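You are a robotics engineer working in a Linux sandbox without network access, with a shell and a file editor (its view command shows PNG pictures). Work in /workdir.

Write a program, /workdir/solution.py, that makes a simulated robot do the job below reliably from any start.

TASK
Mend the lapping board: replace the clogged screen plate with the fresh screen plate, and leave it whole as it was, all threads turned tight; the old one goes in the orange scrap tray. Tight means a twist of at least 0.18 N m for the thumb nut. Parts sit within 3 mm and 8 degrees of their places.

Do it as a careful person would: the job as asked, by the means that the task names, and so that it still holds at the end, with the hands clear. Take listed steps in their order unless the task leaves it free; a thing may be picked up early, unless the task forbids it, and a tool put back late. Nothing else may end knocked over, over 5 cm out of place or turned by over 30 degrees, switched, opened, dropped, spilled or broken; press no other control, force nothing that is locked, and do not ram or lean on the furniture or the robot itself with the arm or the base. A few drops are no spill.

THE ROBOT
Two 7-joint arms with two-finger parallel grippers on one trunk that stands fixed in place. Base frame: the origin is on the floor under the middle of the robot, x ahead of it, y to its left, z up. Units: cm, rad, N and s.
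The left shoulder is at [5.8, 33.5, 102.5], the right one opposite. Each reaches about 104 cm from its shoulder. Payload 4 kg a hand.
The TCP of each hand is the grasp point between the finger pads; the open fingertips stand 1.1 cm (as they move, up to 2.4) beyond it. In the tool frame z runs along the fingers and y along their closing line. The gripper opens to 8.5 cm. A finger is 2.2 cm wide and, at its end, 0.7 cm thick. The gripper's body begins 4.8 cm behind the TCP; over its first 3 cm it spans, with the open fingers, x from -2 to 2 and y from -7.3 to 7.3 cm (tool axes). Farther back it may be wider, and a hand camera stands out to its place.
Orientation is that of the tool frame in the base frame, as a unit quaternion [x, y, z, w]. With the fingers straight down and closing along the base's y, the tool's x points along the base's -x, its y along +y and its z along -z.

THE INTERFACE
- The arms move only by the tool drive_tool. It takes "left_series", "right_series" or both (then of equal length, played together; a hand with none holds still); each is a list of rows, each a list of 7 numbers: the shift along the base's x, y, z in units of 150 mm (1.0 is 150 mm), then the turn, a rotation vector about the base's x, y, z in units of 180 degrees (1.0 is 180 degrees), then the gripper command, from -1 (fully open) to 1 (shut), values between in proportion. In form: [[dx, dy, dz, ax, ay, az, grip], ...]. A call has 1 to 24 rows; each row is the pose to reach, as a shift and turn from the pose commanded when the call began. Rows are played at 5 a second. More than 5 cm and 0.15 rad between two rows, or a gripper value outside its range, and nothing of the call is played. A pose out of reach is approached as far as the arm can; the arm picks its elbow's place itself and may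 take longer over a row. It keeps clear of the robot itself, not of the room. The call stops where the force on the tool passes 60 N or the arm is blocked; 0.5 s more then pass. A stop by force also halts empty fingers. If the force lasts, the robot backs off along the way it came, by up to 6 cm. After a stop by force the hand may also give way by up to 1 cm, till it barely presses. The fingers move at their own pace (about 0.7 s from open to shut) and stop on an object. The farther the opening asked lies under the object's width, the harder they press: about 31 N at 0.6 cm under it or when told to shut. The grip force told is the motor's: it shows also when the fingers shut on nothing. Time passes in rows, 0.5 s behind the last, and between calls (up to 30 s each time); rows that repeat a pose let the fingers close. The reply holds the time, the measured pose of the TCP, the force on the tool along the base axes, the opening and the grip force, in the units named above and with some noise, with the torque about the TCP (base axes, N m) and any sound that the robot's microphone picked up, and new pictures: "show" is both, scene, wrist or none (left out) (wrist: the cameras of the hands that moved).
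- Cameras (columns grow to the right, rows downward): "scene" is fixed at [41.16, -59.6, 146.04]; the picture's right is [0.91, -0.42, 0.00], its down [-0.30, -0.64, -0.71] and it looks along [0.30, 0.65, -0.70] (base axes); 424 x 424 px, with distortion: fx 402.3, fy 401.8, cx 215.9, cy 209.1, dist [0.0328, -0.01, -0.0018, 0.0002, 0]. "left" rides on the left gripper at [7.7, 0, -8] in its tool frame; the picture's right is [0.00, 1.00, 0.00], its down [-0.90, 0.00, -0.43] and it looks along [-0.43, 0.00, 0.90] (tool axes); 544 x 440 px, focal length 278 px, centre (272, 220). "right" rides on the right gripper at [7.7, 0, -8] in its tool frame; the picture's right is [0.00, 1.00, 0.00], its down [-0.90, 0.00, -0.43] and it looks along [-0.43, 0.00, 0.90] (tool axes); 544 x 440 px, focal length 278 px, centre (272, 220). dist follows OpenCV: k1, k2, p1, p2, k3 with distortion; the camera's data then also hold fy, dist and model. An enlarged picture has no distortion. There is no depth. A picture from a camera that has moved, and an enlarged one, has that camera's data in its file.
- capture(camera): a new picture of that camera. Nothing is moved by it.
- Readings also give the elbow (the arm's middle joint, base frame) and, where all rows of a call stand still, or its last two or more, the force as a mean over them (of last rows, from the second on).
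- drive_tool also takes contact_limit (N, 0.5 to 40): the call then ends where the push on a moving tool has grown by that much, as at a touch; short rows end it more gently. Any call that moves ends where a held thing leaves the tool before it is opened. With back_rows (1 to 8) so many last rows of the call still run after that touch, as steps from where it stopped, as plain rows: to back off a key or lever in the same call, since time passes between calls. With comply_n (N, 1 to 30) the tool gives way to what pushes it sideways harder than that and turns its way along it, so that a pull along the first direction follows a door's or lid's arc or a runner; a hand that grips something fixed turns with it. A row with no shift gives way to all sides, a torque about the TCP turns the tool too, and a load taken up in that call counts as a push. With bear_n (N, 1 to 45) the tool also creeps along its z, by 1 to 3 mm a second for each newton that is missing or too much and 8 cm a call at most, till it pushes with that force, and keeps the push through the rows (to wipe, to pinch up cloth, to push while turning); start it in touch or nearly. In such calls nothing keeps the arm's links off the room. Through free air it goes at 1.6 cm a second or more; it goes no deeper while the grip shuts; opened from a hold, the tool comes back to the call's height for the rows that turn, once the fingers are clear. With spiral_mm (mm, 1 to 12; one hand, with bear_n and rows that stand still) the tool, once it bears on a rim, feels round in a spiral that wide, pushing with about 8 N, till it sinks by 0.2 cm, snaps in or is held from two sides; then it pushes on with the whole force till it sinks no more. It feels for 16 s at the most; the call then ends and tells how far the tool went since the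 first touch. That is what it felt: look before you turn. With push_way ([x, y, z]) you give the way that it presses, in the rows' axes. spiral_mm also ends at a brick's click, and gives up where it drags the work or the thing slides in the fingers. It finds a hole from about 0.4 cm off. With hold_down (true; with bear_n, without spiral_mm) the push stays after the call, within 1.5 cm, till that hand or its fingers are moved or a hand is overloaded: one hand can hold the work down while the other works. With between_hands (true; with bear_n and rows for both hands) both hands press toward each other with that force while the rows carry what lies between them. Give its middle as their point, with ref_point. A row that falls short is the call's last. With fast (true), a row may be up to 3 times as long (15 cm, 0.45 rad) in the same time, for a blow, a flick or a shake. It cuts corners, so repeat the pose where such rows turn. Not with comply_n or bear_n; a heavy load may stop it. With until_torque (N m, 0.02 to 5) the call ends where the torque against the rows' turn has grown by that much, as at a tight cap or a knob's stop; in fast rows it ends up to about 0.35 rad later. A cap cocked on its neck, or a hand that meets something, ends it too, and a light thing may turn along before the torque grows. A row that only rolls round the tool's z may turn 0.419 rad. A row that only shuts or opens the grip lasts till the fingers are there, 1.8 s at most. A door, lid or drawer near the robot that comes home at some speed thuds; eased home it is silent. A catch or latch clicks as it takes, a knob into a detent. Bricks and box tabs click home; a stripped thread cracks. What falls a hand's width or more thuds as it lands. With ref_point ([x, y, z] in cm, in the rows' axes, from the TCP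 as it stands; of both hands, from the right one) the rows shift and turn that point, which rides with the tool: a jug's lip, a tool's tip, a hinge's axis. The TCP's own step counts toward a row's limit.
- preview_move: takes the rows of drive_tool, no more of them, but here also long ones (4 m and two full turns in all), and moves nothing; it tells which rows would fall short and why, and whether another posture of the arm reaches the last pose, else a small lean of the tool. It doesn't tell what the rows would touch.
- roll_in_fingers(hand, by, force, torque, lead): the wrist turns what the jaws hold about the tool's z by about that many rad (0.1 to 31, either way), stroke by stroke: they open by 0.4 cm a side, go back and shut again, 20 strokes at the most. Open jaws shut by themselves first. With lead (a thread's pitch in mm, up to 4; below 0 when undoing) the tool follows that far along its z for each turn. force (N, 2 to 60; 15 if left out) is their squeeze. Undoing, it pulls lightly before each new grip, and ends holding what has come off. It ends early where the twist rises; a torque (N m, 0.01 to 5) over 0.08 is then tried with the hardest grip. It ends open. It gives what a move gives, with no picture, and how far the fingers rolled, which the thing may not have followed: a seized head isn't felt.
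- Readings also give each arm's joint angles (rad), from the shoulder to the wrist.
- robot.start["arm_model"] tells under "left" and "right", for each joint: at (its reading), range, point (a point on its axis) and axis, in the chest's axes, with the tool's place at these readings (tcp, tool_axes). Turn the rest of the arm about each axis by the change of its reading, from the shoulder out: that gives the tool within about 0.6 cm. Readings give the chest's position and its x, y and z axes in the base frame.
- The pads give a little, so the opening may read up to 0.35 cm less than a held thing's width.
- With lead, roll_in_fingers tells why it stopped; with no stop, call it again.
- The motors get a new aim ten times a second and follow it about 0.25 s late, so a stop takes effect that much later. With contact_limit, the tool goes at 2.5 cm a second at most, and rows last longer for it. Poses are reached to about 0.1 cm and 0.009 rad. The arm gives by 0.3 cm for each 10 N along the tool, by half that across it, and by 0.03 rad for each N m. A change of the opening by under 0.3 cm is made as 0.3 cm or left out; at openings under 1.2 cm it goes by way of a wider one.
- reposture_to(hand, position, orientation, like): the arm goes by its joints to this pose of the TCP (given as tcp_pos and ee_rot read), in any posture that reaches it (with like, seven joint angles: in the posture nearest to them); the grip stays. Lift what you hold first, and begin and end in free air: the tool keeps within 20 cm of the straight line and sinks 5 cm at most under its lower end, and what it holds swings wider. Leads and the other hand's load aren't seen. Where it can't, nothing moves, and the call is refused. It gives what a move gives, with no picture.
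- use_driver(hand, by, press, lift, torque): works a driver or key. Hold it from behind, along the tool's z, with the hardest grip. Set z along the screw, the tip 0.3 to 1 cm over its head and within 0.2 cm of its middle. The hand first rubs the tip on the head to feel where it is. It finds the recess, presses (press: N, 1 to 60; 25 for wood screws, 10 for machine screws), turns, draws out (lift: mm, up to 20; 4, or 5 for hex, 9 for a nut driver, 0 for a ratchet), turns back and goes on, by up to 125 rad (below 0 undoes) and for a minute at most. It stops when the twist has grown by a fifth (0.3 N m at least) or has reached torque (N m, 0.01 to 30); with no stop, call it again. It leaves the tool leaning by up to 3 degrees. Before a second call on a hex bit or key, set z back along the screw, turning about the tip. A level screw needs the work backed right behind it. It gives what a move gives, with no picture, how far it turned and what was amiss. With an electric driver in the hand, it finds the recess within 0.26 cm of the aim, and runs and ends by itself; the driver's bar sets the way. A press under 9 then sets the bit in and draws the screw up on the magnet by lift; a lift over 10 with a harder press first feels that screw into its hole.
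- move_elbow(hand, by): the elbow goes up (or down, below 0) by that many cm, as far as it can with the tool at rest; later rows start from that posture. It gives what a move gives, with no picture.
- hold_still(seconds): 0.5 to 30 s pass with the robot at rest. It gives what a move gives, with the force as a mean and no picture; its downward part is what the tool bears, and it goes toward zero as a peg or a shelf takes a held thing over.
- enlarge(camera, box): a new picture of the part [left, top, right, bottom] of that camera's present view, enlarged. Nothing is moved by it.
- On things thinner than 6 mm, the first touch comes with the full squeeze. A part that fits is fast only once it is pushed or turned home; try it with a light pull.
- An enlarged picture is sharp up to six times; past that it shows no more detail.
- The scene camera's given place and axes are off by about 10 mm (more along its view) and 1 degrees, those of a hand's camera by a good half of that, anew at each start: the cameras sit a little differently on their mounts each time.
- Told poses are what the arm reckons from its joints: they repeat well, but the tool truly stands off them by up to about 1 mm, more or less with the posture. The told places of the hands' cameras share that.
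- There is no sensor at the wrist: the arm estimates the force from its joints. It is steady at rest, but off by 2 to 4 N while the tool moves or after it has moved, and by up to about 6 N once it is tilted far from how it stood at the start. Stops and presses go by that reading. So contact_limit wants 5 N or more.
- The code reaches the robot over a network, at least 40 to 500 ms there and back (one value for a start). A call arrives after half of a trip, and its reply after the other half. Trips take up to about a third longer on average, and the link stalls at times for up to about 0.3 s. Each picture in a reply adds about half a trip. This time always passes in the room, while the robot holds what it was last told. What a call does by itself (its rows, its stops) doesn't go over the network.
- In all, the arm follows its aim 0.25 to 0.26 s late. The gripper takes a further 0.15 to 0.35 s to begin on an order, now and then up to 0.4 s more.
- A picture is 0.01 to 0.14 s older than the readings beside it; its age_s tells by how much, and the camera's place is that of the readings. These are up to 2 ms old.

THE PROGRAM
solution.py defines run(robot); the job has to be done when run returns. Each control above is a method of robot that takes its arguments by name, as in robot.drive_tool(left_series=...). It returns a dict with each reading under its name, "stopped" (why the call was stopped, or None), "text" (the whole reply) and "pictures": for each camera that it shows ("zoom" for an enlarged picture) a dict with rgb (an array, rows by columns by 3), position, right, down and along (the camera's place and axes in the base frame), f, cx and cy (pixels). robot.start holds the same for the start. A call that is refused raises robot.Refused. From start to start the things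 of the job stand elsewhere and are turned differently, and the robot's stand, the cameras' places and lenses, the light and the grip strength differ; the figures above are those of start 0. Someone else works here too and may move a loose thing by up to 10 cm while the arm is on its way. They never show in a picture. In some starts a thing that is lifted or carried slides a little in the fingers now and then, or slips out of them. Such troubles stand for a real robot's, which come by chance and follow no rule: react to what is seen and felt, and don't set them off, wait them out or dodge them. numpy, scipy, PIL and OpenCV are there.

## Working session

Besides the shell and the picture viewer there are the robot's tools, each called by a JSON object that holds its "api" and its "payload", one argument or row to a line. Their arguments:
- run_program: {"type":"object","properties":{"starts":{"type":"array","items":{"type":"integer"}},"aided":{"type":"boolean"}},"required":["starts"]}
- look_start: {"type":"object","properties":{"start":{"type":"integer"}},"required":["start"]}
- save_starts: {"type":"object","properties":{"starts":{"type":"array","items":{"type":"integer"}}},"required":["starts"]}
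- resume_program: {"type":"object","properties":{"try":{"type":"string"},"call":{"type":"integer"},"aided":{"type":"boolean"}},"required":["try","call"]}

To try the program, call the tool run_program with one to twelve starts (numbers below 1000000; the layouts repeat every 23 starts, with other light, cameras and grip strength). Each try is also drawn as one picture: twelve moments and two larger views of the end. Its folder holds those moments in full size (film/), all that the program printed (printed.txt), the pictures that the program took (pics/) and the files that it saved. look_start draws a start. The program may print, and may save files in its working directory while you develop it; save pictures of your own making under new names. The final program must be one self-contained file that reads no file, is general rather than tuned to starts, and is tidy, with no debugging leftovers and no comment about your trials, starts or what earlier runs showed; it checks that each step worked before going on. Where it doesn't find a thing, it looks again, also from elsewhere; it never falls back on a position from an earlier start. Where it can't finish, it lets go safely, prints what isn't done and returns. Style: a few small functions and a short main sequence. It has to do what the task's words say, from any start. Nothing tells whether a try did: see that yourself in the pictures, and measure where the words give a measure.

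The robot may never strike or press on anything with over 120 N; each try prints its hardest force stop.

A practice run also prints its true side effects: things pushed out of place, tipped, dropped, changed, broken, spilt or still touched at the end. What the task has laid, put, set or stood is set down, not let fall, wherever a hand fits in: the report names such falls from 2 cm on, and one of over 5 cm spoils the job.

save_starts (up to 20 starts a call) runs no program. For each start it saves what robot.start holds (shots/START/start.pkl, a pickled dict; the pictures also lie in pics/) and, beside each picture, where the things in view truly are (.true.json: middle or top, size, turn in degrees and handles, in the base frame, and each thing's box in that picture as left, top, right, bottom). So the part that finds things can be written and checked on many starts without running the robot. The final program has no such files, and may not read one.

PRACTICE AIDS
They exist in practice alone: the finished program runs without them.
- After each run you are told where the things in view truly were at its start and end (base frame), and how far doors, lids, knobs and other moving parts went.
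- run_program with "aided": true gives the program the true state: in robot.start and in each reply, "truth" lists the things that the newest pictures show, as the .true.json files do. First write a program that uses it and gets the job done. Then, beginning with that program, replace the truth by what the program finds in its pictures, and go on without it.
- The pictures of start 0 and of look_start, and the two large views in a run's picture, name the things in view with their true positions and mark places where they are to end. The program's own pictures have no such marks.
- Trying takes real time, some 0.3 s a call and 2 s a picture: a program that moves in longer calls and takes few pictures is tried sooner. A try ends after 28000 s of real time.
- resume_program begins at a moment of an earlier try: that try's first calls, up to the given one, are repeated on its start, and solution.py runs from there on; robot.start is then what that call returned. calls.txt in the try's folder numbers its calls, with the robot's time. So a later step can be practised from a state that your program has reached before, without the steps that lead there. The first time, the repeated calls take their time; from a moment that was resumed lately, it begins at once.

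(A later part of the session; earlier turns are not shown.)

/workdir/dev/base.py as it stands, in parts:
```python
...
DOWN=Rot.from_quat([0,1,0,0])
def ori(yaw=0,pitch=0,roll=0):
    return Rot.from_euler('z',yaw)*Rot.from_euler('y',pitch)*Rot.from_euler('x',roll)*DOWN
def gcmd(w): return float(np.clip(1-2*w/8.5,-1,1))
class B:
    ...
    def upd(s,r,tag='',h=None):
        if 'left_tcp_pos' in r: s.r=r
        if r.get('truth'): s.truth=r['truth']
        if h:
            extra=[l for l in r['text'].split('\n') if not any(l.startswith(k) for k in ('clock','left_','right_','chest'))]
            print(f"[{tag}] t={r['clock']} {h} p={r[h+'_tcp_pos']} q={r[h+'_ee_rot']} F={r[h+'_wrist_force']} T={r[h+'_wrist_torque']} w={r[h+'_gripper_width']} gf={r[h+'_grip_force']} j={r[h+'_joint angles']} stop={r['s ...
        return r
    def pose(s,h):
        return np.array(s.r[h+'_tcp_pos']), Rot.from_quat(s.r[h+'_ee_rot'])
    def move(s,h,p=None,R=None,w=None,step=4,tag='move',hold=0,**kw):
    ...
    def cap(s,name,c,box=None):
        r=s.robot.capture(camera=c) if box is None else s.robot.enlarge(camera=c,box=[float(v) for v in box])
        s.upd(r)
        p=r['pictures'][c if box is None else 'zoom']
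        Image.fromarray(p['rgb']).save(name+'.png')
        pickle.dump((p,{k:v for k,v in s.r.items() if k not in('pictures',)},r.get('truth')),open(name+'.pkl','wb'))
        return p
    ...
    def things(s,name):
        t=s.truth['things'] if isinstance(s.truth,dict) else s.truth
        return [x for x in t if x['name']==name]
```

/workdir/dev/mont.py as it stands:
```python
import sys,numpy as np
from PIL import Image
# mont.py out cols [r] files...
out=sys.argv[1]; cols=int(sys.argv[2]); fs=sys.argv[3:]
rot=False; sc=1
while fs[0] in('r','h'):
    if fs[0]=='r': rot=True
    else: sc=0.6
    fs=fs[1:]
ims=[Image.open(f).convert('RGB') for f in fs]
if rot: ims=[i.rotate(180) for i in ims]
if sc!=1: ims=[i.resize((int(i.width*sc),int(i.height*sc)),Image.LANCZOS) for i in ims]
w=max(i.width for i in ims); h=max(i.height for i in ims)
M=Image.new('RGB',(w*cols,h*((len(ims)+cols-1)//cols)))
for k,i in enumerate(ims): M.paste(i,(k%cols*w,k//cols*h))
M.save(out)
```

```bash
cd /workdir; d=$(ls -d runs/* | tail -1); echo $d; cut -c1-420 $d/printed.txt; cd $d; python3 ../../dev/mont.py /workdir/m.png 3 u0.png u1.png u2.png u3.png u4.png u5.png
```

```text
runs/005_start0
[roll] t=286.8 left p=[68.78, 17.22, 82.51] q=[0.137, 0.99, 0.005, 0.003] F=[-0.5, -1.6, 0.1] T=[0.24, -0.35, 0.05] w=4.29 gf=0.0 j=[0.483, 1.044, 0.606, 0.972, -0.534, 1.253, -2.836] stop=None ['fingers rolled: -7.348', 'strokes: 7']
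[([68.7, 17.1, 81.1], 73.0, 0), ([63.1, -2.1, 80.5], -106.0, 0)]
[roll] t=377.1 left p=[68.78, 17.4, 82.6] q=[-0.566, 0.824, 0.001, -0.003] F=[-0.6, -1.4, 0.0] T=[0.22, -0.25, 0.08] w=4.29 gf=0.0 j=[0.091, 1.045, -0.403, 0.922, 0.365, 1.237, 1.51] stop=it turns too hard, or the strokes slip, at about 0.47 N m ['fingers rolled: -7.994', 'strokes: 9', 'stopped: it turns too hard, or the strokes slip, at about 0.47 N m']
[([68.7, 17.1, 81.1], 69.0, 0), ([63.1, -2.1, 80.5], -106.0, 0)]
[roll] t=457.0 left p=[68.65, 17.24, 82.75] q=[0.995, 0.104, 0.002, 0.003] F=[-0.1, -0.8, -0.9] T=[0.3, -0.11, 0.25] w=4.29 gf=0.0 j=[0.262, 0.993, 0.051, 0.962, -0.052, 1.183, -0.422] stop=None ['fingers rolled: -9.512', 'strokes: 9']
[([68.7, 17.1, 81.1], 73.0, 0), ([63.1, -2.1, 80.5], -106.0, 0)]
[roll] t=527.6 left p=[68.75, 17.29, 82.88] q=[0.17, 0.985, 0.001, 0.007] F=[-0.8, -1.5, -1.5] T=[0.13, -0.3, 0.23] w=4.36 gf=0.1 j=[0.48, 1.031, 0.595, 0.984, -0.529, 1.244, -2.766] stop=None ['fingers rolled: -12.06', 'strokes: 6']
[([68.7, 17.1, 81.1], 73.0, 0), ([63.1, -2.1, 80.5], -106.0, 0)]
[roll] t=603.7 left p=[68.62, 17.27, 82.89] q=[0.993, -0.119, 0.007, 0.0] F=[0.3, 0.6, -1.5] T=[0.04, -0.24, 0.05] w=4.36 gf=0.0 j=[0.229, 0.986, -0.042, 0.974, 0.042, 1.169, -0.03] stop=None ['fingers rolled: -6.423', 'strokes: 7']
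[([68.7, 17.1, 81.1], 73.0, 0), ([63.1, -2.1, 80.5], -106.0, 0)]
[move] t=606.1 left p=[68.61, 17.28, 84.89] q=[0.993, -0.119, 0.007, 0.0] F=[-0.5, -0.3, -2.1] T=[0.04, -0.39, 0.02] w=2.87 gf=26.0 j=[0.229, 0.965, -0.044, 0.951, 0.04, 1.211, -0.028] stop=None ["left joints allow a turn about the tool's z of: [3.491, -3.491]"]
[([68.8, 17.1, 82.6], 73.0, 1), ([63.1, -2.1, 80.5], -106.0, 0)]
[move] t=612.8 left p=[57.0, 16.97, 82.07] q=[0.14, 0.99, 0.0, 0.003] F=[-1.4, -0.6, -1.3] T=[0.07, -0.29, 0.06] w=2.87 gf=25.4 j=[0.695, 0.843, 0.693, 1.515, -0.6, 0.998, -2.698] stop=None ["left joints allow a turn about the tool's z of: [6.283, -0.698]"]
Traceback (most recent call last):
  File "solution.py", line 59, in run
    b.cap('u2','left'); b.zoom('u3','left',[68.7,17.1,79],3.5)
                        ~~~~~~^^^^^^^^^^^^^^^^^^^^^^^^^^^^^^^^
  File "solution.py", line 43, in zoom
    return s.cap(name,c,[u-hw*544/440,v-hw,u+hw*544/440,v+hw])
           ~~~~~^^^^^^^^^^^^^^^^^^^^^^^^^^^^^^^^^^^^^^^^^^^^^^
  File "solution.py", line 32, in cap
    r=s.robot.capture(camera=c) if box is None else s.robot.enlarge(camera=c,box=[float(v) for v in box])
                                                    ~~~~~~~~~~~~~~~^^^^^^^^^^^^^^^^^^^^^^^^^^^^^^^^^^^^^^
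Refused: 460.50445025303526 is not a number from 0 to 440Traceback (most recent call last):
  File "/workdir/runs/005_start0/../../dev/mont.py", line 10, in <module>
    ims=[Image.open(f).convert('RGB') for f in fs]
         ~~~~~~~~~~^^^
    fp = builtins.open(filename, "rb")
FileNotFoundError: [Errno 2] No such file or directory: 'u3.png'
```

```bash
cd /workdir; python3 - <<'E'
s=open('dev/base.py').read()
s=s.replace("return s.cap(name,c,[u-hw*544/440,v-hw,u+hw*544/440,v+hw])","return s.cap(name,c,np.clip([u-hw*544/440,v-hw,u+hw*544/440,v+hw],0,[544,440,544,440]))")
s+='''
    def rows(s,h,rows,tag='rows',**kw):
        s.g[h]=rows[-1][6]
        return s.upd(s.robot.drive_tool(**{h+'_series':[[float(v) for v in r] for r in rows]},**kw),tag,h)
    def tr(s,*names):
        for n in names: print('   ',n,[(t['centre'],t['yaw'],t['tilt']) for t in s.things(n)])
'''
s=s.replace("""extra=[l for l in r['text'].split('\\n') if not any(l.startswith(k) for k in ('clock','left_','right_','chest'))]""","""extra=[l for l in r['text'].split('\\n') if not any(l.startswith(k) for k in ('clock','left_','right_','chest','left joints','right joints'))]
            Rm=Rot.from_quat(r[h+'_ee_rot'])*DOWN.inv(); e=np.round(Rm.as_euler('ZYX'),3).tolist()""")
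s=s.replace("q={r[h+'_ee_rot']}","ypr={e}").replace(" j={r[h+'_joint angles']}"," j4,7={r[h+'_joint angles'][3]},{r[h+'_joint angles'][6]}")
open('dev/base.py','w').write(s)
E
cat > dev/e3.py <<'E'
import time
def run(robot):
    b=B(robot); h='left'
    y=np.radians(-16)
    b.move(h,[68.7,17.1,88],ori(y),w=4.2)
    b.cap('n0',h)
    b.move(h,[68.7,17.1,82.0],ori(y),step=2)
    b.move(h,[68.7,17.1,82.0],ori(y))
    A=5.6; n=14
    for k in range(8):
        t0=time.time()
        g=gcmd(2.0); o=gcmd(4.0)
        b.rows(h,[[0,0,0,0,0,0,g]]*1,'grip')
        # rotation vectors wrap above pi: two halves
        for half in range(2):
            b.rows(h,[[0,0,0.1*A/2/2/np.pi*(i+1)/7/15,0,0,A/2*(i+1)/7/np.pi,g] for i in range(7)],'turn')
            b.tr('thumb nut')
        if k>=5:
            p,R=b.pose(h)
            r=b.move(h,p+[0,0,1.0],step=0.25,contact_limit=6,tag='pull'); b.tr('thumb nut','lapping board')
            if not r['stopped']: break
            b.move(h,p)
        b.rows(h,[[0,0,0,0,0,0,o]]+[[0,0,0,0,0,-A*(i+1)/n/np.pi,o] for i in range(n)],'back')
        b.tr('thumb nut')
    b.cap('n1',h)
E
cat dev/base.py dev/e3.py > solution.py
```

```text
(no output)
```

{"api": "run_program", "payload": {
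  "starts": [0],
  "aided": true
}}

```text
start 0: the program ran to its end; ended at 109 s after 35 calls; force stops 0; side effects: lp nut0 is still touched; picture: runs/006_start0/film.png
truly, at the start (base frame, cm): lapping board middle [65.9, 7.5, 77.5], turned -106.0 degrees; fresh screen plate middle [71.6, 25.5, 75.6], turned -18.0 degrees; guide fence middle [65.9, 7.5, 78.0], turned -106.0 degrees; screen clamp middle [68.7, 17.1, 77.6], turned -106.0 degrees; nylon collar middle [68.7, 17.1, 79.4], turned -106.0 degrees; screen clamp middle [63.1, -2.1, 77.6], turned -106.0 degrees; nylon collar middle [63.1, -2.1, 79.4], turned -106.0 degrees; thumb nut middle [68.7, 17.1, 80.5], turned -106.0 degrees; thumb nut middle [63.1, -2.1, 80.5], turned -106.0 degrees; clogged screen plate middle [65.9, 7.5, 76.6], turned -106.0 degrees; orange scrap tray top [72.6, -21.3, 74.4], turned 62.0 degrees; plate rest middle [71.6, 25.5, 74.6], turned -108.0 degrees; scrap tray middle [72.6, -21.3, 75.4], turned 62.0 degrees
truly, at the end (base frame, cm): lapping board middle [65.9, 7.5, 77.5], turned -106.0 degrees; fresh screen plate middle [71.6, 25.5, 75.6], turned -18.0 degrees; guide fence middle [65.9, 7.5, 78.0], turned -106.0 degrees; screen clamp middle [68.7, 17.1, 77.6], turned -106.0 degrees; nylon collar middle [68.7, 17.1, 79.4], turned -106.0 degrees; screen clamp middle [63.1, -2.1, 77.6], turned -106.0 degrees; nylon collar middle [63.1, -2.1, 79.4], turned -106.0 degrees; thumb nut middle [68.7, 17.0, 82.0], turned -24.0 degrees; thumb nut middle [63.1, -2.1, 80.5], turned -106.0 degrees; clogged screen plate middle [65.9, 7.5, 76.6], turned -106.0 degrees; orange scrap tray top [72.6, -21.3, 74.4], turned 62.0 degrees; plate rest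 middle [71.6, 25.5, 74.6], turned -108.0 degrees; scrap tray middle [72.6, -21.3, 75.4], turned 62.0 degrees; lapping board leaflet middle [104.3, -6.0, 87.3], turned -91.0 degrees
39] ypr=[-0.277, 0.0, 0.0] F=[0.6, 1.1, 1.1] T=[0.13, -0.35, 0.14] w=2.84 gf=30.6 j4,7=0.922,2.662 stop=None []
[turn] t=86.1 left p=[68.72, 17.26, 82.44] ypr=[2.521, 0.006, -0.002] F=[0.2, 1.5, -0.2] T=[0.23, -0.24, -0.05] w=2.84 gf=30.3 j4,7=0.976,0.656 stop=None []
    thumb nut [([68.7, 17.1, 81.0], -146.0, 0), ([63.1, -2.1, 80.5], -106.0, 0)]
[turn] t=89.5 left p=[68.74, 17.26, 82.48] ypr=[-0.959, 0.001, 0.002] F=[-0.4, 3.2, 0.8] T=[0.25, -0.3, -0.06] w=2.84 gf=30.0 j4,7=0.972,-1.953 stop=None []
    thumb nut [([68.7, 17.1, 81.1], 15.0, 0), ([63.1, -2.1, 80.5], -106.0, 0)]
[pull] t=91.0 left p=[68.74, 17.26, 82.48] ypr=[-0.956, 0.004, 0.003] F=[0.0, 1.7, -0.4] T=[0.22, -0.25, -0.01] w=2.84 gf=30.1 j4,7=0.97,-1.958 stop=stopped in row 4 (left hand): the force on the tool changed by as much as was asked; the commanded pose now lies on the row's line, as far along as the tool got ["stopped in row 4 (left hand): the force on the tool changed by as much as was asked; the commanded pose now lies on the row's line, as far along as the tool got"]
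    thumb nut [([68.7, 17.1, 81.1], 15.0, 0), ([63.1, -2.1, 80.5], -106.0, 0)]
    lapping board [([65.9, 7.5, 77.5], -106.0, 0)]
[move] t=92.0 left p=[68.74, 17.26, 82.48] ypr=[-0.956, 0.004, 0.003] F=[0.1, 1.8, -0.2] T=[0.2, -0.25, -0.03] w=2.84 gf=30.6 j4,7=0.97,-1.958 stop=None []
[back] t=98.2 left p=[68.69, 17.13, 82.54] ypr=[-0.285, -0.001, -0.004] F=[-0.4, 0.0, -0.5] T=[-0.05, -0.28, 0.05] w=4.03 gf=0.0 j4,7=0.92,2.691 stop=None []
    thumb nut [([68.7, 17.1, 81.1], 15.0, 0), ([63.1, -2.1, 80.5], -106.0, 0)]
[grip] t=100.3 left p=[68.72, 17.23, 82.52] ypr=[-0.281, 0.0, 0.0] F=[0.9, 1.8, -0.4] T=[0.09, -0.05, 0.1] w=2.87 gf=30.1 j4,7=0.922,2.686 stop=None []
[turn] t=103.4 left p=[68.75, 17.23, 82.58] ypr=[2.528, 0.001, -0.004] F=[0.9, 2.5, 0.9] T=[0.19, -0.06, 0.06] w=2.87 gf=30.9 j4,7=0.965,0.689 stop=None []
    thumb nut [([68.7, 17.1, 81.1], 176.0, 0), ([63.1, -2.1, 80.5], -106.0, 0)]
[turn] t=107.0 left p=[68.71, 17.22, 82.62] ypr=[-0.959, 0.003, 0.005] F=[-0.6, 3.0, -0.3] T=[0.16, -0.2, 0.02] w=2.87 gf=30.0 j4,7=0.977,-1.951 stop=None []
    thumb nut [([68.7, 17.1, 81.1], -24.0, 0), ([63.1, -2.1, 80.5], -106.0, 0)]
[pull] t=108.7 left p=[68.72, 17.07, 83.57] ypr=[-0.96, -0.003, -0.001] F=[0.1, -0.8, -2.8] T=[0.06, -0.24, 0.0] w=2.87 gf=29.9 j4,7=0.965,-1.957 stop=None []
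    thumb nut [([68.7, 16.9, 82.1], -24.0, 0), ([63.1, -2.1, 80.5], -106.0, 0)]
    lapping board [([65.9, 7.5, 77.5], -106.0, 0)]
```

```bash
cd /workdir; d=$(ls -d runs/* | tail -1); echo $d; cut -c1-330 $d/printed.txt
```

```text
runs/006_start0
[move] t=1.9 left p=[68.72, 17.06, 87.94] ypr=[-0.279, 0.002, -0.0] F=[-1.6, 0.6, -0.6] T=[-0.25, -0.35, 0.08] w=4.16 gf=0.1 j4,7=0.85,2.869 stop=None []
[move] t=3.9 left p=[68.67, 17.17, 82.12] ypr=[-0.279, -0.004, 0.003] F=[-1.4, -1.0, -0.5] T=[0.15, -0.36, 0.1] w=4.16 gf=0.0 j4,7=0.941,2.833 stop=None []
[move] t=4.8 left p=[68.71, 17.06, 81.95] ypr=[-0.277, -0.002, 0.002] F=[-1.4, -0.2, -0.2] T=[-0.03, -0.42, 0.14] w=4.16 gf=0.0 j4,7=0.937,2.833 stop=None []
[grip] t=6.3 left p=[68.75, 17.23, 82.01] ypr=[-0.277, -0.004, 0.003] F=[-1.4, 1.5, 0.0] T=[0.06, -0.46, 0.15] w=2.87 gf=25.1 j4,7=0.937,2.833 stop=None []
[turn] t=9.1 left p=[68.74, 17.27, 82.06] ypr=[2.526, -0.001, -0.002] F=[0.7, 2.3, 1.3] T=[0.25, -0.07, 0.08] w=2.87 gf=24.5 j4,7=0.977,0.813 stop=None []
    thumb nut [([68.7, 17.1, 80.6], 54.0, 0), ([63.1, -2.1, 80.5], -106.0, 0)]
[turn] t=12.7 left p=[68.72, 17.27, 82.1] ypr=[-0.956, 0.001, 0.002] F=[0.6, 4.2, 1.2] T=[-0.08, -0.06, 0.04] w=2.87 gf=24.7 j4,7=0.979,-1.906 stop=None []
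    thumb nut [([68.7, 17.1, 80.6], -146.0, 0), ([63.1, -2.1, 80.5], -106.0, 0)]
[back] t=19.8 left p=[68.76, 17.1, 82.08] ypr=[-0.287, -0.001, -0.006] F=[-1.2, -0.7, -1.0] T=[0.03, -0.3, -0.01] w=3.96 gf=0.1 j4,7=0.922,2.681 stop=None []
    thumb nut [([68.7, 17.1, 80.6], -146.0, 0), ([63.1, -2.1, 80.5], -106.0, 0)]
[grip] t=21.7 left p=[68.78, 17.19, 82.05] ypr=[-0.279, -0.001, -0.004] F=[-0.3, 0.6, -1.3] T=[0.16, -0.35, -0.06] w=2.84 gf=30.4 j4,7=0.922,2.676 stop=None []
[turn] t=24.8 left p=[68.76, 17.24, 82.11] ypr=[2.53, -0.001, -0.002] F=[1.7, 2.1, -0.8] T=[0.06, -0.16, 0.2] w=2.81 gf=29.7 j4,7=0.97,0.672 stop=None []
    thumb nut [([68.7, 17.1, 80.7], 12.0, 0), ([63.1, -2.1, 80.5], -106.0, 0)]
[turn] t=28.2 left p=[68.74, 17.26, 82.16] ypr=[-0.959, 0.0, 0.004] F=[-2.3, 3.8, -1.9] T=[0.05, -0.12, 0.07] w=2.81 gf=29.4 j4,7=0.981,-1.953 stop=None []
    thumb nut [([68.7, 17.1, 80.7], 172.0, 0), ([63.1, -2.1, 80.5], -106.0, 0)]
[back] t=34.8 left p=[68.74, 17.14, 82.09] ypr=[-0.281, -0.005, -0.005] F=[-1.1, -1.7, -0.6] T=[0.24, -0.37, 0.17] w=3.99 gf=0.1 j4,7=0.927,2.655 stop=None []
    thumb nut [([68.7, 17.1, 80.7], 172.0, 0), ([63.1, -2.1, 80.5], -106.0, 0)]
[grip] t=36.8 left p=[68.77, 17.24, 82.16] ypr=[-0.277, -0.003, -0.004] F=[-0.3, 0.8, 1.0] T=[0.2, -0.54, 0.16] w=2.84 gf=30.9 j4,7=0.927,2.653 stop=None []
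[turn] t=39.7 left p=[68.75, 17.28, 82.21] ypr=[2.528, 0.001, -0.003] F=[-1.8, 2.2, 4.3] T=[0.25, -0.16, 0.26] w=2.84 gf=30.1 j4,7=0.97,0.627 stop=None []
    thumb nut [([68.7, 17.1, 80.8], -26.0, 0), ([63.1, -2.1, 80.5], -106.0, 0)]
[turn] t=43.2 left p=[68.73, 17.27, 82.27] ypr=[-0.96, 0.004, -0.0] F=[1.5, 1.3, 1.4] T=[0.36, -0.09, 0.07] w=2.84 gf=30.7 j4,7=0.969,-1.981 stop=None []
    thumb nut [([68.7, 17.1, 80.8], 134.0, 0), ([63.1, -2.1, 80.5], -106.0, 0)]
[back] t=49.5 left p=[68.76, 17.12, 82.24] ypr=[-0.281, -0.001, -0.006] F=[-1.0, 0.4, -1.3] T=[-0.18, -0.32, 0.05] w=4.03 gf=0.1 j4,7=0.922,2.693 stop=None []
    thumb nut [([68.7, 17.1, 80.8], 134.0, 0), ([63.1, -2.1, 80.5], -106.0, 0)]
[grip] t=51.7 left p=[68.75, 17.23, 82.22] ypr=[-0.279, -0.0, -0.002] F=[0.4, 1.7, -1.1] T=[-0.07, -0.16, 0.08] w=2.87 gf=30.6 j4,7=0.923,2.691 stop=None []
[turn] t=54.6 left p=[68.73, 17.26, 82.28] ypr=[2.528, 0.003, -0.003] F=[-2.2, 3.6, 0.6] T=[0.09, -0.3, 0.08] w=2.87 gf=30.5 j4,7=0.979,0.707 stop=None []
    thumb nut [([68.7, 17.1, 80.8], -65.0, 0), ([63.1, -2.1, 80.5], -106.0, 0)]
[turn] t=58.1 left p=[68.74, 17.25, 82.33] ypr=[-0.96, 0.002, 0.004] F=[0.7, 2.3, -0.7] T=[0.19, -0.03, 0.05] w=2.87 gf=30.3 j4,7=0.979,-1.946 stop=None []
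    thumb nut [([68.7, 17.1, 80.9], 95.0, 0), ([63.1, -2.1, 80.5], -106.0, 0)]
[back] t=65.4 left p=[68.72, 17.15, 82.3] ypr=[-0.283, -0.001, -0.004] F=[-0.8, -0.8, 0.3] T=[0.13, -0.24, 0.05] w=3.96 gf=0.0 j4,7=0.92,2.658 stop=None []
    thumb nut [([68.7, 17.1, 80.9], 95.0, 0), ([63.1, -2.1, 80.5], -106.0, 0)]
[grip] t=67.5 left p=[68.74, 17.22, 82.29] ypr=[-0.281, -0.0, -0.002] F=[0.4, 1.1, 0.1] T=[0.25, -0.26, 0.04] w=2.84 gf=30.4 j4,7=0.92,2.655 stop=None []
[turn] t=70.4 left p=[68.78, 17.22, 82.34] ypr=[2.53, 0.005, -0.004] F=[0.8, 0.4, -0.7] T=[0.24, -0.23, 0.0] w=2.81 gf=30.1 j4,7=0.97,0.62 stop=None []
    thumb nut [([68.7, 17.1, 80.9], -107.0, 0), ([63.1, -2.1, 80.5], -106.0, 0)]
[turn] t=73.8 left p=[68.72, 17.3, 82.38] ypr=[-0.956, 0.002, -0.001] F=[-0.3, 3.4, 0.3] T=[0.23, -0.05, -0.04] w=2.81 gf=29.5 j4,7=0.972,-1.993 stop=None []
    thumb nut [([68.7, 17.1, 81.0], 53.0, 0), ([63.1, -2.1, 80.5], -106.0, 0)]
[back] t=81.0 left p=[68.72, 17.15, 82.39] ypr=[-0.277, -0.001, -0.004] F=[-0.5, -1.0, 1.2] T=[0.16, -0.45, -0.07] w=3.99 gf=0.1 j4,7=0.92,2.662 stop=None []
    thumb nut [([68.7, 17.1, 81.0], 53.0, 0), ([63.1, -2.1, 80.5], -106.0, 0)]
[grip] t=83.2 left p=[68.73, 17.21, 82.39] ypr=[-0.277, 0.0, 0.0] F=[0.6, 1.1, 1.1] T=[0.13, -0.35, 0.14] w=2.84 gf=30.6 j4,7=0.922,2.662 stop=None []
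[turn] t=86.1 left p=[68.72, 17.26, 82.44] ypr=[2.521, 0.006, -0.002] F=[0.2, 1.5, -0.2] T=[0.23, -0.24, -0.05] w=2.84 gf=30.3 j4,7=0.976,0.656 stop=None []
    thumb nut [([68.7, 17.1, 81.0], -146.0, 0), ([63.1, -2.1, 80.5], -106.0, 0)]
[turn] t=89.5 left p=[68.74, 17.26, 82.48] ypr=[-0.959, 0.001, 0.002] F=[-0.4, 3.2, 0.8] T=[0.25, -0.3, -0.06] w=2.84 gf=30.0 j4,7=0.972,-1.953 stop=None []
    thumb nut [([68.7, 17.1, 81.1], 15.0, 0), ([63.1, -2.1, 80.5], -106.0, 0)]
[pull] t=91.0 left p=[68.74, 17.26, 82.48] ypr=[-0.956, 0.004, 0.003] F=[0.0, 1.7, -0.4] T=[0.22, -0.25, -0.01] w=2.84 gf=30.1 j4,7=0.97,-1.958 stop=stopped in row 4 (left hand): the force on the tool changed by as much as was asked; the commanded pose now lies on the row's line, as far along as the tool got ["stopped in row 4 (
    thumb nut [([68.7, 17.1, 81.1], 15.0, 0), ([63.1, -2.1, 80.5], -106.0, 0)]
    lapping board [([65.9, 7.5, 77.5], -106.0, 0)]
[move] t=92.0 left p=[68.74, 17.26, 82.48] ypr=[-0.956, 0.004, 0.003] F=[0.1, 1.8, -0.2] T=[0.2, -0.25, -0.03] w=2.84 gf=30.6 j4,7=0.97,-1.958 stop=None []
[back] t=98.2 left p=[68.69, 17.13, 82.54] ypr=[-0.285, -0.001, -0.004] F=[-0.4, 0.0, -0.5] T=[-0.05, -0.28, 0.05] w=4.03 gf=0.0 j4,7=0.92,2.691 stop=None []
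    thumb nut [([68.7, 17.1, 81.1], 15.0, 0), ([63.1, -2.1, 80.5], -106.0, 0)]
[grip] t=100.3 left p=[68.72, 17.23, 82.52] ypr=[-0.281, 0.0, 0.0] F=[0.9, 1.8, -0.4] T=[0.09, -0.05, 0.1] w=2.87 gf=30.1 j4,7=0.922,2.686 stop=None []
[turn] t=103.4 left p=[68.75, 17.23, 82.58] ypr=[2.528, 0.001, -0.004] F=[0.9, 2.5, 0.9] T=[0.19, -0.06, 0.06] w=2.87 gf=30.9 j4,7=0.965,0.689 stop=None []
    thumb nut [([68.7, 17.1, 81.1], 176.0, 0), ([63.1, -2.1, 80.5], -106.0, 0)]
[turn] t=107.0 left p=[68.71, 17.22, 82.62] ypr=[-0.959, 0.003, 0.005] F=[-0.6, 3.0, -0.3] T=[0.16, -0.2, 0.02] w=2.87 gf=30.0 j4,7=0.977,-1.951 stop=None []
    thumb nut [([68.7, 17.1, 81.1], -24.0, 0), ([63.1, -2.1, 80.5], -106.0, 0)]
[pull] t=108.7 left p=[68.72, 17.07, 83.57] ypr=[-0.96, -0.003, -0.001] F=[0.1, -0.8, -2.8] T=[0.06, -0.24, 0.0] w=2.87 gf=29.9 j4,7=0.965,-1.957 stop=None []
    thumb nut [([68.7, 16.9, 82.1], -24.0, 0), ([63.1, -2.1, 80.5], -106.0, 0)]
    lapping board [([65.9, 7.5, 77.5], -106.0, 0)]
```

```bash
cd /workdir; cat >> dev/base.py <<'E'
import builtins
_log=open('log.txt','w')
def print(*a): builtins.print(*a,file=_log,flush=True)
E
cat > dev/e4.py <<'E'
def run(robot):
    b=B(robot); h='left'
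    nuts=sorted(b.things('thumb nut'),key=lambda t:t['centre'][1]); y=np.radians(nuts[0]['yaw']+90)
    c=np.array(nuts[1]['centre'])
    b.move(h,c+[0,0,6],ori(y),w=4.2)
    b.cap('n0',h)
    b.move(h,c+[0,0,1.3],ori(y),step=2)
    b.move(h,w=2.0)
    p,R=b.pose(h)
    for k in range(3):
        b.move(h,p+[-0.5*(k+1),0,0],step=0.25,contact_limit=20,hold=3); b.tr('lapping board')
    b.move(h,w=4.2)
    b.move(h,c+[0,0,6])
    c=np.array(nuts[0]['centre'])
    b.move(h,c+[0,0,4],ori(y),w=4.2)
    print(b.r['text'])
    b.cap('n1',h)
E
cat dev/base.py dev/e4.py > solution.py
```

```text
(no output)
```

{"api": "run_program", "payload": {
  "starts": [4,16,21,10],
  "aided": true
}}

```text
start 4: the program ran to its end; ended at 18 s after 11 calls; force stops 0; side effects: none; picture: runs/007_start4/film.png
truly, at the start (base frame, cm): lapping board middle [73.1, 12.6, 77.5], turned -91.0 degrees; fresh screen plate middle [65.9, 30.4, 75.6], turned 3.0 degrees; guide fence middle [73.1, 12.6, 78.0], turned -91.0 degrees; screen clamp middle [73.4, 22.6, 77.6], turned -91.0 degrees; nylon collar middle [73.4, 22.6, 79.4], turned -91.0 degrees; screen clamp middle [72.8, 2.6, 77.6], turned -91.0 degrees; nylon collar middle [72.8, 2.6, 79.4], turned -91.0 degrees; thumb nut middle [73.4, 22.6, 80.5], turned -91.0 degrees; thumb nut middle [72.8, 2.6, 80.5], turned -91.0 degrees; clogged screen plate middle [73.1, 12.6, 76.6], turned -91.0 degrees; orange scrap tray top [69.5, -20.0, 74.4], turned -90.0 degrees; plate rest middle [65.9, 30.4, 74.6], turned -87.0 degrees; scrap tray middle [69.5, -20.0, 75.4], turned -90.0 degrees
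truly, at the end (base frame, cm): lapping board middle [72.3, 12.8, 77.5], turned -88.0 degrees; fresh screen plate middle [65.9, 30.4, 75.6], turned 3.0 degrees; guide fence middle [72.3, 12.8, 78.0], turned -88.0 degrees; screen clamp middle [71.9, 22.8, 77.6], turned -88.0 degrees; nylon collar middle [71.9, 22.8, 79.4], turned -88.0 degrees; screen clamp middle [72.7, 2.8, 77.6], turned -88.0 degrees; nylon collar middle [72.7, 2.8, 79.4], turned -88.0 degrees; thumb nut middle [71.9, 22.8, 80.5], turned -90.0 degrees; thumb nut middle [72.7, 2.8, 80.5], turned -88.0 degrees; clogged screen plate middle [72.3, 12.8, 76.6], turned -88.0 degrees; orange scrap tray top [69.5, -20.0, 74.4], turned -90.0 degrees; scrap tray middle [69.5, -20.0, 75.4], turned -90.0 degrees; lapping board leaflet middle [100.7, 4.1, 87.3], turned -101.0 degrees; plate rest middle [65.9, 30.4, 74.6], turned -87.0 degrees; wax bezel pattern middle [74.1, -38.7, 76.6], turned -90.0 degrees; wax signet pattern middle [69.5, -38.7, 76.4], turned -90.0 degrees

start 16: the program ran to its end; ended at 16 s after 11 calls; force stops 0; side effects: none; picture: runs/007_start16/film.png
truly, at the start (base frame, cm): lapping board middle [72.7, 6.8, 77.5], turned -98.0 degrees; fresh screen plate middle [74.3, 33.8, 75.6], turned -8.0 degrees; guide fence middle [72.7, 6.8, 78.0], turned -98.0 degrees; screen clamp middle [74.0, 16.7, 77.6], turned -98.0 degrees; nylon collar middle [74.0, 16.7, 79.4], turned -98.0 degrees; screen clamp middle [71.4, -3.1, 77.6], turned -98.0 degrees; nylon collar middle [71.4, -3.1, 79.4], turned -98.0 degrees; thumb nut middle [74.0, 16.7, 80.5], turned -98.0 degrees; thumb nut middle [71.4, -3.1, 80.5], turned -98.0 degrees; clogged screen plate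 middle [72.7, 6.8, 76.6], turned -98.0 degrees; orange scrap tray top [69.5, -20.0, 74.4], turned -90.0 degrees; scrap tray middle [69.5, -20.0, 75.4], turned -90.0 degrees; wax band pattern middle [64.9, -38.7, 76.3], turned -90.0 degrees; plate rest middle [74.3, 33.8, 74.6], turned -98.0 degrees; wax signet pattern middle [69.5, -38.7, 76.4], turned -90.0 degrees; wax band pattern middle [64.9, -42.9, 76.3], turned -90.0 degrees
truly, at the end (base frame, cm): lapping board middle [72.1, 7.0, 77.5], turned -94.0 degrees; fresh screen plate middle [74.3, 33.8, 75.6], turned -8.0 degrees; guide fence middle [72.1, 7.0, 78.0], turned -94.0 degrees; screen clamp middle [72.8, 17.0, 77.6], turned -94.0 degrees; nylon collar middle [72.8, 17.0, 79.4], turned -94.0 degrees; screen clamp middle [71.3, -2.9, 77.6], turned -94.0 degrees; nylon collar middle [71.3, -2.9, 79.4], turned -94.0 degrees; thumb nut middle [72.8, 17.0, 80.5], turned -94.0 degrees; thumb nut middle [71.3, -2.9, 80.5], turned -94.0 degrees; clogged screen plate middle [72.1, 7.0, 76.6], turned -94.0 degrees; orange scrap tray top [69.5, -20.0, 74.4], turned -90.0 degrees; scrap tray middle [69.5, -20.0, 75.4], turned -90.0 degrees; lapping board leaflet middle [99.6, 5.0, 87.3], turned -89.0 degrees; plate rest middle [74.3, 33.8, 74.6], turned -98.0 degrees; wax band pattern middle [64.9, -38.7, 76.3], turned -90.0 degrees; wax signet pattern middle [69.5, -38.7, 76.4], turned -90.0 degrees

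start 21: the program ran to its end; ended at 19 s after 11 calls; force stops 0; side effects: none; picture: runs/007_start21/film.png
truly, at the start (base frame, cm): lapping board middle [69.0, 9.7, 77.5], turned -85.0 degrees; fresh screen plate middle [64.5, 36.4, 75.6], turned 5.0 degrees; guide fence middle [69.0, 9.7, 78.0], turned -85.0 degrees; screen clamp middle [68.1, 19.7, 77.6], turned -85.0 degrees; nylon collar middle [68.1, 19.7, 79.4], turned -85.0 degrees; screen clamp middle [70.0, -0.3, 77.6], turned -85.0 degrees; nylon collar middle [70.0, -0.3, 79.4], turned -85.0 degrees; thumb nut middle [68.1, 19.7, 80.5], turned -85.0 degrees; thumb nut middle [70.0, -0.3, 80.5], turned -85.0 degrees; clogged screen plate middle [69.0, 9.7, 76.6], turned -85.0 degrees; orange scrap tray top [69.5, -20.0, 74.4], turned -90.0 degrees; scrap tray middle [69.5, -20.0, 75.4], turned -90.0 degrees; wax band pattern middle [64.9, -38.7, 76.3], turned -90.0 degrees; wax signet pattern middle [69.5, -38.7, 76.4], turned -90.0 degrees; wax band pattern middle [64.9, -42.9, 76.3], turned -90.0 degrees; wax signet pattern middle [69.5, -42.9, 76.4], turned -90.0 degrees
truly, at the end (base frame, cm): lapping board middle [68.2, 9.8, 77.5], turned -81.0 degrees; fresh screen plate middle [64.5, 36.4, 75.6], turned 5.0 degrees; guide fence middle [68.2, 9.8, 78.0], turned -81.0 degrees; screen clamp middle [66.6, 19.7, 77.6], turned -81.0 degrees; nylon collar middle [66.6, 19.7, 79.4], turned -81.0 degrees; screen clamp middle [69.8, -0.1, 77.6], turned -81.0 degrees; nylon collar middle [69.8, -0.1, 79.4], turned -81.0 degrees; thumb nut middle [66.6, 19.7, 80.5], turned -82.0 degrees; thumb nut middle [69.8, -0.1, 80.5], turned -81.0 degrees; clogged screen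 plate middle [68.2, 9.8, 76.6], turned -81.0 degrees; orange scrap tray top [69.5, -20.0, 74.4], turned -90.0 degrees; scrap tray middle [69.5, -20.0, 75.4], turned -90.0 degrees; wax band pattern middle [64.9, -38.7, 76.3], turned -90.0 degrees; wax signet pattern middle [69.5, -38.7, 76.4], turned -90.0 degrees; wax band pattern middle [64.9, -42.9, 76.3], turned -90.0 degrees; lapping board leaflet middle [106.5, 12.8, 87.3], turned -90.0 degrees

start 10: the program ran to its end; ended at 20 s after 11 calls; force stops 0; side effects: none; picture: runs/007_start10/film.png
truly, at the start (base frame, cm): lapping board middle [69.4, -5.6, 77.5], turned -104.0 degrees; fresh screen plate middle [74.0, 21.0, 75.6], turned -14.0 degrees; guide fence middle [69.4, -5.6, 78.0], turned -104.0 degrees; screen clamp middle [71.8, 4.1, 77.6], turned -104.0 degrees; nylon collar middle [71.8, 4.1, 79.4], turned -104.0 degrees; screen clamp middle [67.0, -15.3, 77.6], turned -104.0 degrees; nylon collar middle [67.0, -15.3, 79.4], turned -104.0 degrees; thumb nut middle [71.8, 4.1, 80.5], turned -104.0 degrees; thumb nut middle [67.0, -15.3, 80.5], turned -104.0 degrees; clogged screen plate middle [69.4, -5.6, 76.6], turned -104.0 degrees; orange scrap tray top [74.5, -30.0, 74.4], turned -90.0 degrees; scrap tray middle [74.5, -30.0, 75.4], turned -90.0 degrees; wax band pattern middle [69.9, -48.7, 76.3], turned -90.0 degrees
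truly, at the end (base frame, cm): lapping board middle [69.4, -5.6, 77.5], turned -104.0 degrees; fresh screen plate middle [74.0, 21.0, 75.6], turned -14.0 degrees; guide fence middle [69.4, -5.6, 78.0], turned -104.0 degrees; screen clamp middle [71.8, 4.1, 77.6], turned -104.0 degrees; nylon collar middle [71.8, 4.1, 79.4], turned -104.0 degrees; screen clamp middle [67.0, -15.3, 77.6], turned -104.0 degrees; nylon collar middle [67.0, -15.3, 79.4], turned -104.0 degrees; thumb nut middle [71.8, 4.1, 80.5], turned -104.0 degrees; thumb nut middle [67.0, -15.3, 80.5], turned -104.0 degrees; clogged screen plate middle [69.4, -5.6, 76.6], turned -104.0 degrees; orange scrap tray top [74.5, -30.0, 74.4], turned -90.0 degrees; plate rest middle [74.0, 21.0, 74.6], turned -104.0 degrees; lapping board leaflet middle [105.9, 5.3, 87.3], turned -86.0 degrees; scrap tray middle [74.5, -30.0, 75.4], turned -90.0 degrees; wax band pattern middle [69.9, -48.7, 76.3], turned -90.0 degrees
```

```bash
cd /workdir; for d in $(ls -d runs/* | tail -4); do echo $d; ls -l --time-style=full-iso $d/*.pkl | awk '{print $7,$9}'; done;  d=$(ls -d runs/*start4 | tail -1); cut -c1-400 $d/log.txt
```

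```text
runs/007_start10
01:20:12.293136847 runs/007_start10/n0.pkl
01:20:34.468080316 runs/007_start10/n1.pkl
runs/007_start16
01:20:09.487912535 runs/007_start16/n0.pkl
01:20:33.404911869 runs/007_start16/n1.pkl
runs/007_start21
01:20:09.901184210 runs/007_start21/n0.pkl
01:20:37.169540035 runs/007_start21/n1.pkl
runs/007_start4
01:20:09.885051211 runs/007_start4/n0.pkl
01:20:35.212084403 runs/007_start4/n1.pkl
[move] t=2.9 left p=[73.35, 22.69, 86.63] ypr=[-0.014, -0.002, 0.004] F=[1.4, -1.4, -2.1] T=[0.1, 0.34, 0.1] w=4.24 gf=0.1 j4,7=0.627,2.705 stop=None []
[move] t=5.1 left p=[73.46, 22.52, 81.64] ypr=[-0.022, 0.002, -0.0] F=[0.9, 0.1, -0.4] T=[-0.08, 0.2, 0.07] w=4.24 gf=0.0 j4,7=0.686,2.677 stop=None []
[move] t=6.9 left p=[73.44, 22.59, 81.68] ypr=[-0.02, 0.0, 0.002] F=[-1.3, 0.7, 0.1] T=[0.17, 0.12, 0.08] w=2.89 gf=30.6 j4,7=0.686,2.677 stop=None []
[move] t=8.7 left p=[73.39, 22.6, 81.7] ypr=[-0.016, -0.006, 0.0] F=[11.3, -1.0, 0.0] T=[0.19, 0.09, 0.06] w=2.89 gf=30.2 j4,7=0.714,2.66 stop=None []
    lapping board [([73.1, 12.6, 77.5], -91.0, 0)]
[move] t=10.7 left p=[72.53, 22.7, 81.7] ypr=[-0.014, -0.01, -0.002] F=[13.0, 0.9, -0.2] T=[-0.08, 0.08, 0.2] w=2.89 gf=30.3 j4,7=0.782,2.627 stop=None []
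    lapping board [([72.6, 12.7, 77.5], -89.0, 0)]
[move] t=12.5 left p=[71.93, 22.74, 81.7] ypr=[-0.012, -0.008, 0.0] F=[12.2, 1.0, -1.2] T=[0.16, 0.11, 0.18] w=2.89 gf=30.2 j4,7=0.82,2.606 stop=None []
    lapping board [([72.3, 12.8, 77.5], -88.0, 0)]
[move] t=14.3 left p=[71.93, 22.74, 81.71] ypr=[-0.012, -0.008, -0.002] F=[1.7, -0.9, -1.2] T=[0.05, 0.2, 0.14] w=4.24 gf=0.1 j4,7=0.819,2.608 stop=None []
[move] t=15.5 left p=[72.83, 22.27, 86.42] ypr=[-0.022, -0.0, -0.004] F=[-0.8, -0.2, -1.2] T=[0.0, 0.07, 0.15] w=4.24 gf=0.0 j4,7=0.665,2.69 stop=None []
[move] t=17.5 left p=[72.67, 4.64, 84.63] ypr=[-0.014, -0.004, -0.002] F=[1.0, -0.2, -0.9] T=[0.03, 0.32, 0.13] w=4.24 gf=0.0 j4,7=0.038,2.73 stop=None ['left hand out of reach, approached as far as the arm can: row 5 (row 5: joint 4 at its end (1 is at the shoulder); short by 2.1 cm and 0.0 rad)']
clock: 17.5
left_tcp_pos: [72.67, 4.64, 84.63]
left_ee_rot: [0.007, 1.0, -0.001, 0.002]
left_wrist_force: [1.0, -0.2, -0.9]
left_wrist_torque: [0.03, 0.32, 0.13]
left_gripper_width: 4.24
left_grip_force: 0.0
left_joint angles: [0.394, 1.396, -0.929, 0.038, 0.923, 1.719, 2.73]
left_elbow: [44.51, 17.9, 110.31]
left hand out of reach, approached as far as the arm can: row 5 (row 5: joint 4 at its end (1 is at the shoulder); short by 2.1 cm and 0.0 rad)
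right_tcp_pos: [44.99, -9.43, 105.39]
right_ee_rot: [0.001, 1.0, 0.0, -0.001]
right_wrist_force: [0.8, 0.1, -1.9]
right_wrist_torque: [0.05, 0.1, 0.12]
right_gripper_width: 8.51
right_grip_force: 0.1
right_joint angles: [0.276, 0.387, -0.4, 1.382, 0.148, 1.401, 2.466]
right_elbow: [21.2, -29.3, 141.5]
left joints allow a turn about the tool's z of: [0.349, -5.76]
chest position: [0.0, 0.01, 102.49]
chest axes: [[1.0, -0.0001, 0.0], [0.0001, 1.0, 0.0], [0.0, 0.0, 1.0]]
```

```bash
cd /workdir; cat > dev/ortho.py <<'E'
import numpy as np, cv2, pickle
def project(p,P):
    d=np.asarray(P,float)-p['position']
    z=d@p['along']; x=d@p['right']/z; y=d@p['down']/z
    if 'dist' in p and p['dist'] is not None:
        k1,k2,p1,p2,k3=p['dist']; r2=x*x+y*y; f=1+k1*r2+k2*r2*r2+k3*r2**3
        x,y=x*f+2*p1*x*y+p2*(r2+2*x*x), y*f+p1*(r2+2*y*y)+2*p2*x*y
    return np.stack([p['cx']+p['f']*x,p['cy']+p.get('fy',p['f'])*y],-1),z
def ortho(p,z,x0,x1,y0,y1,res):
    X,Y=np.meshgrid(np.arange(x1,x0,-res),np.arange(y1,y0,-res),indexing='ij')
    uv,zz=project(p,np.stack([X,Y,np.full_like(X,z)],-1))
    uv[zz<=0]=-10
    return cv2.remap(p['rgb'],(uv[...,0]-.5).astype('f4'),(uv[...,1]-.5).astype('f4'),cv2.INTER_LINEAR)
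if __name__=='__main__':
    ims=[]
    for s in range(24):
        d=pickle.load(open(f'/workdir/shots/{s}/start.pkl','rb'))['pictures']
        a=ortho(d['left'],74,40,100,-50,70,.3); b=ortho(d['right'],74,40,100,-50,70,.3)
        im=np.maximum(a,b) if 0 else np.where((np.arange(a.shape[1])<(70-(d['left']['position'][1]+d['right']['position'][1])/2)/.3)[None,:,None],a,b)
        im=np.ascontiguousarray(im)
        for x in (50,60,70,80,90): cv2.line(im,(0,int((100-x)/.3)),(10,int((100-x)/.3)),(255,255,0),1)
        for sy in (33.5,-33.5): cv2.circle(im,(int((70-sy)/.3),int((100-5.8)/.3)),int(71/.3),(0,255,255),1)
        cv2.putText(im,str(s),(15,15),0,.5,(255,255,0))
        ims.append(im)
    cv2.imwrite('/workdir/m.png',np.vstack([np.hstack(ims[i*4:i*4+4]) for i in range(6)])[...,::-1])
E
python3 dev/ortho.py
```

```text
(no output)
```

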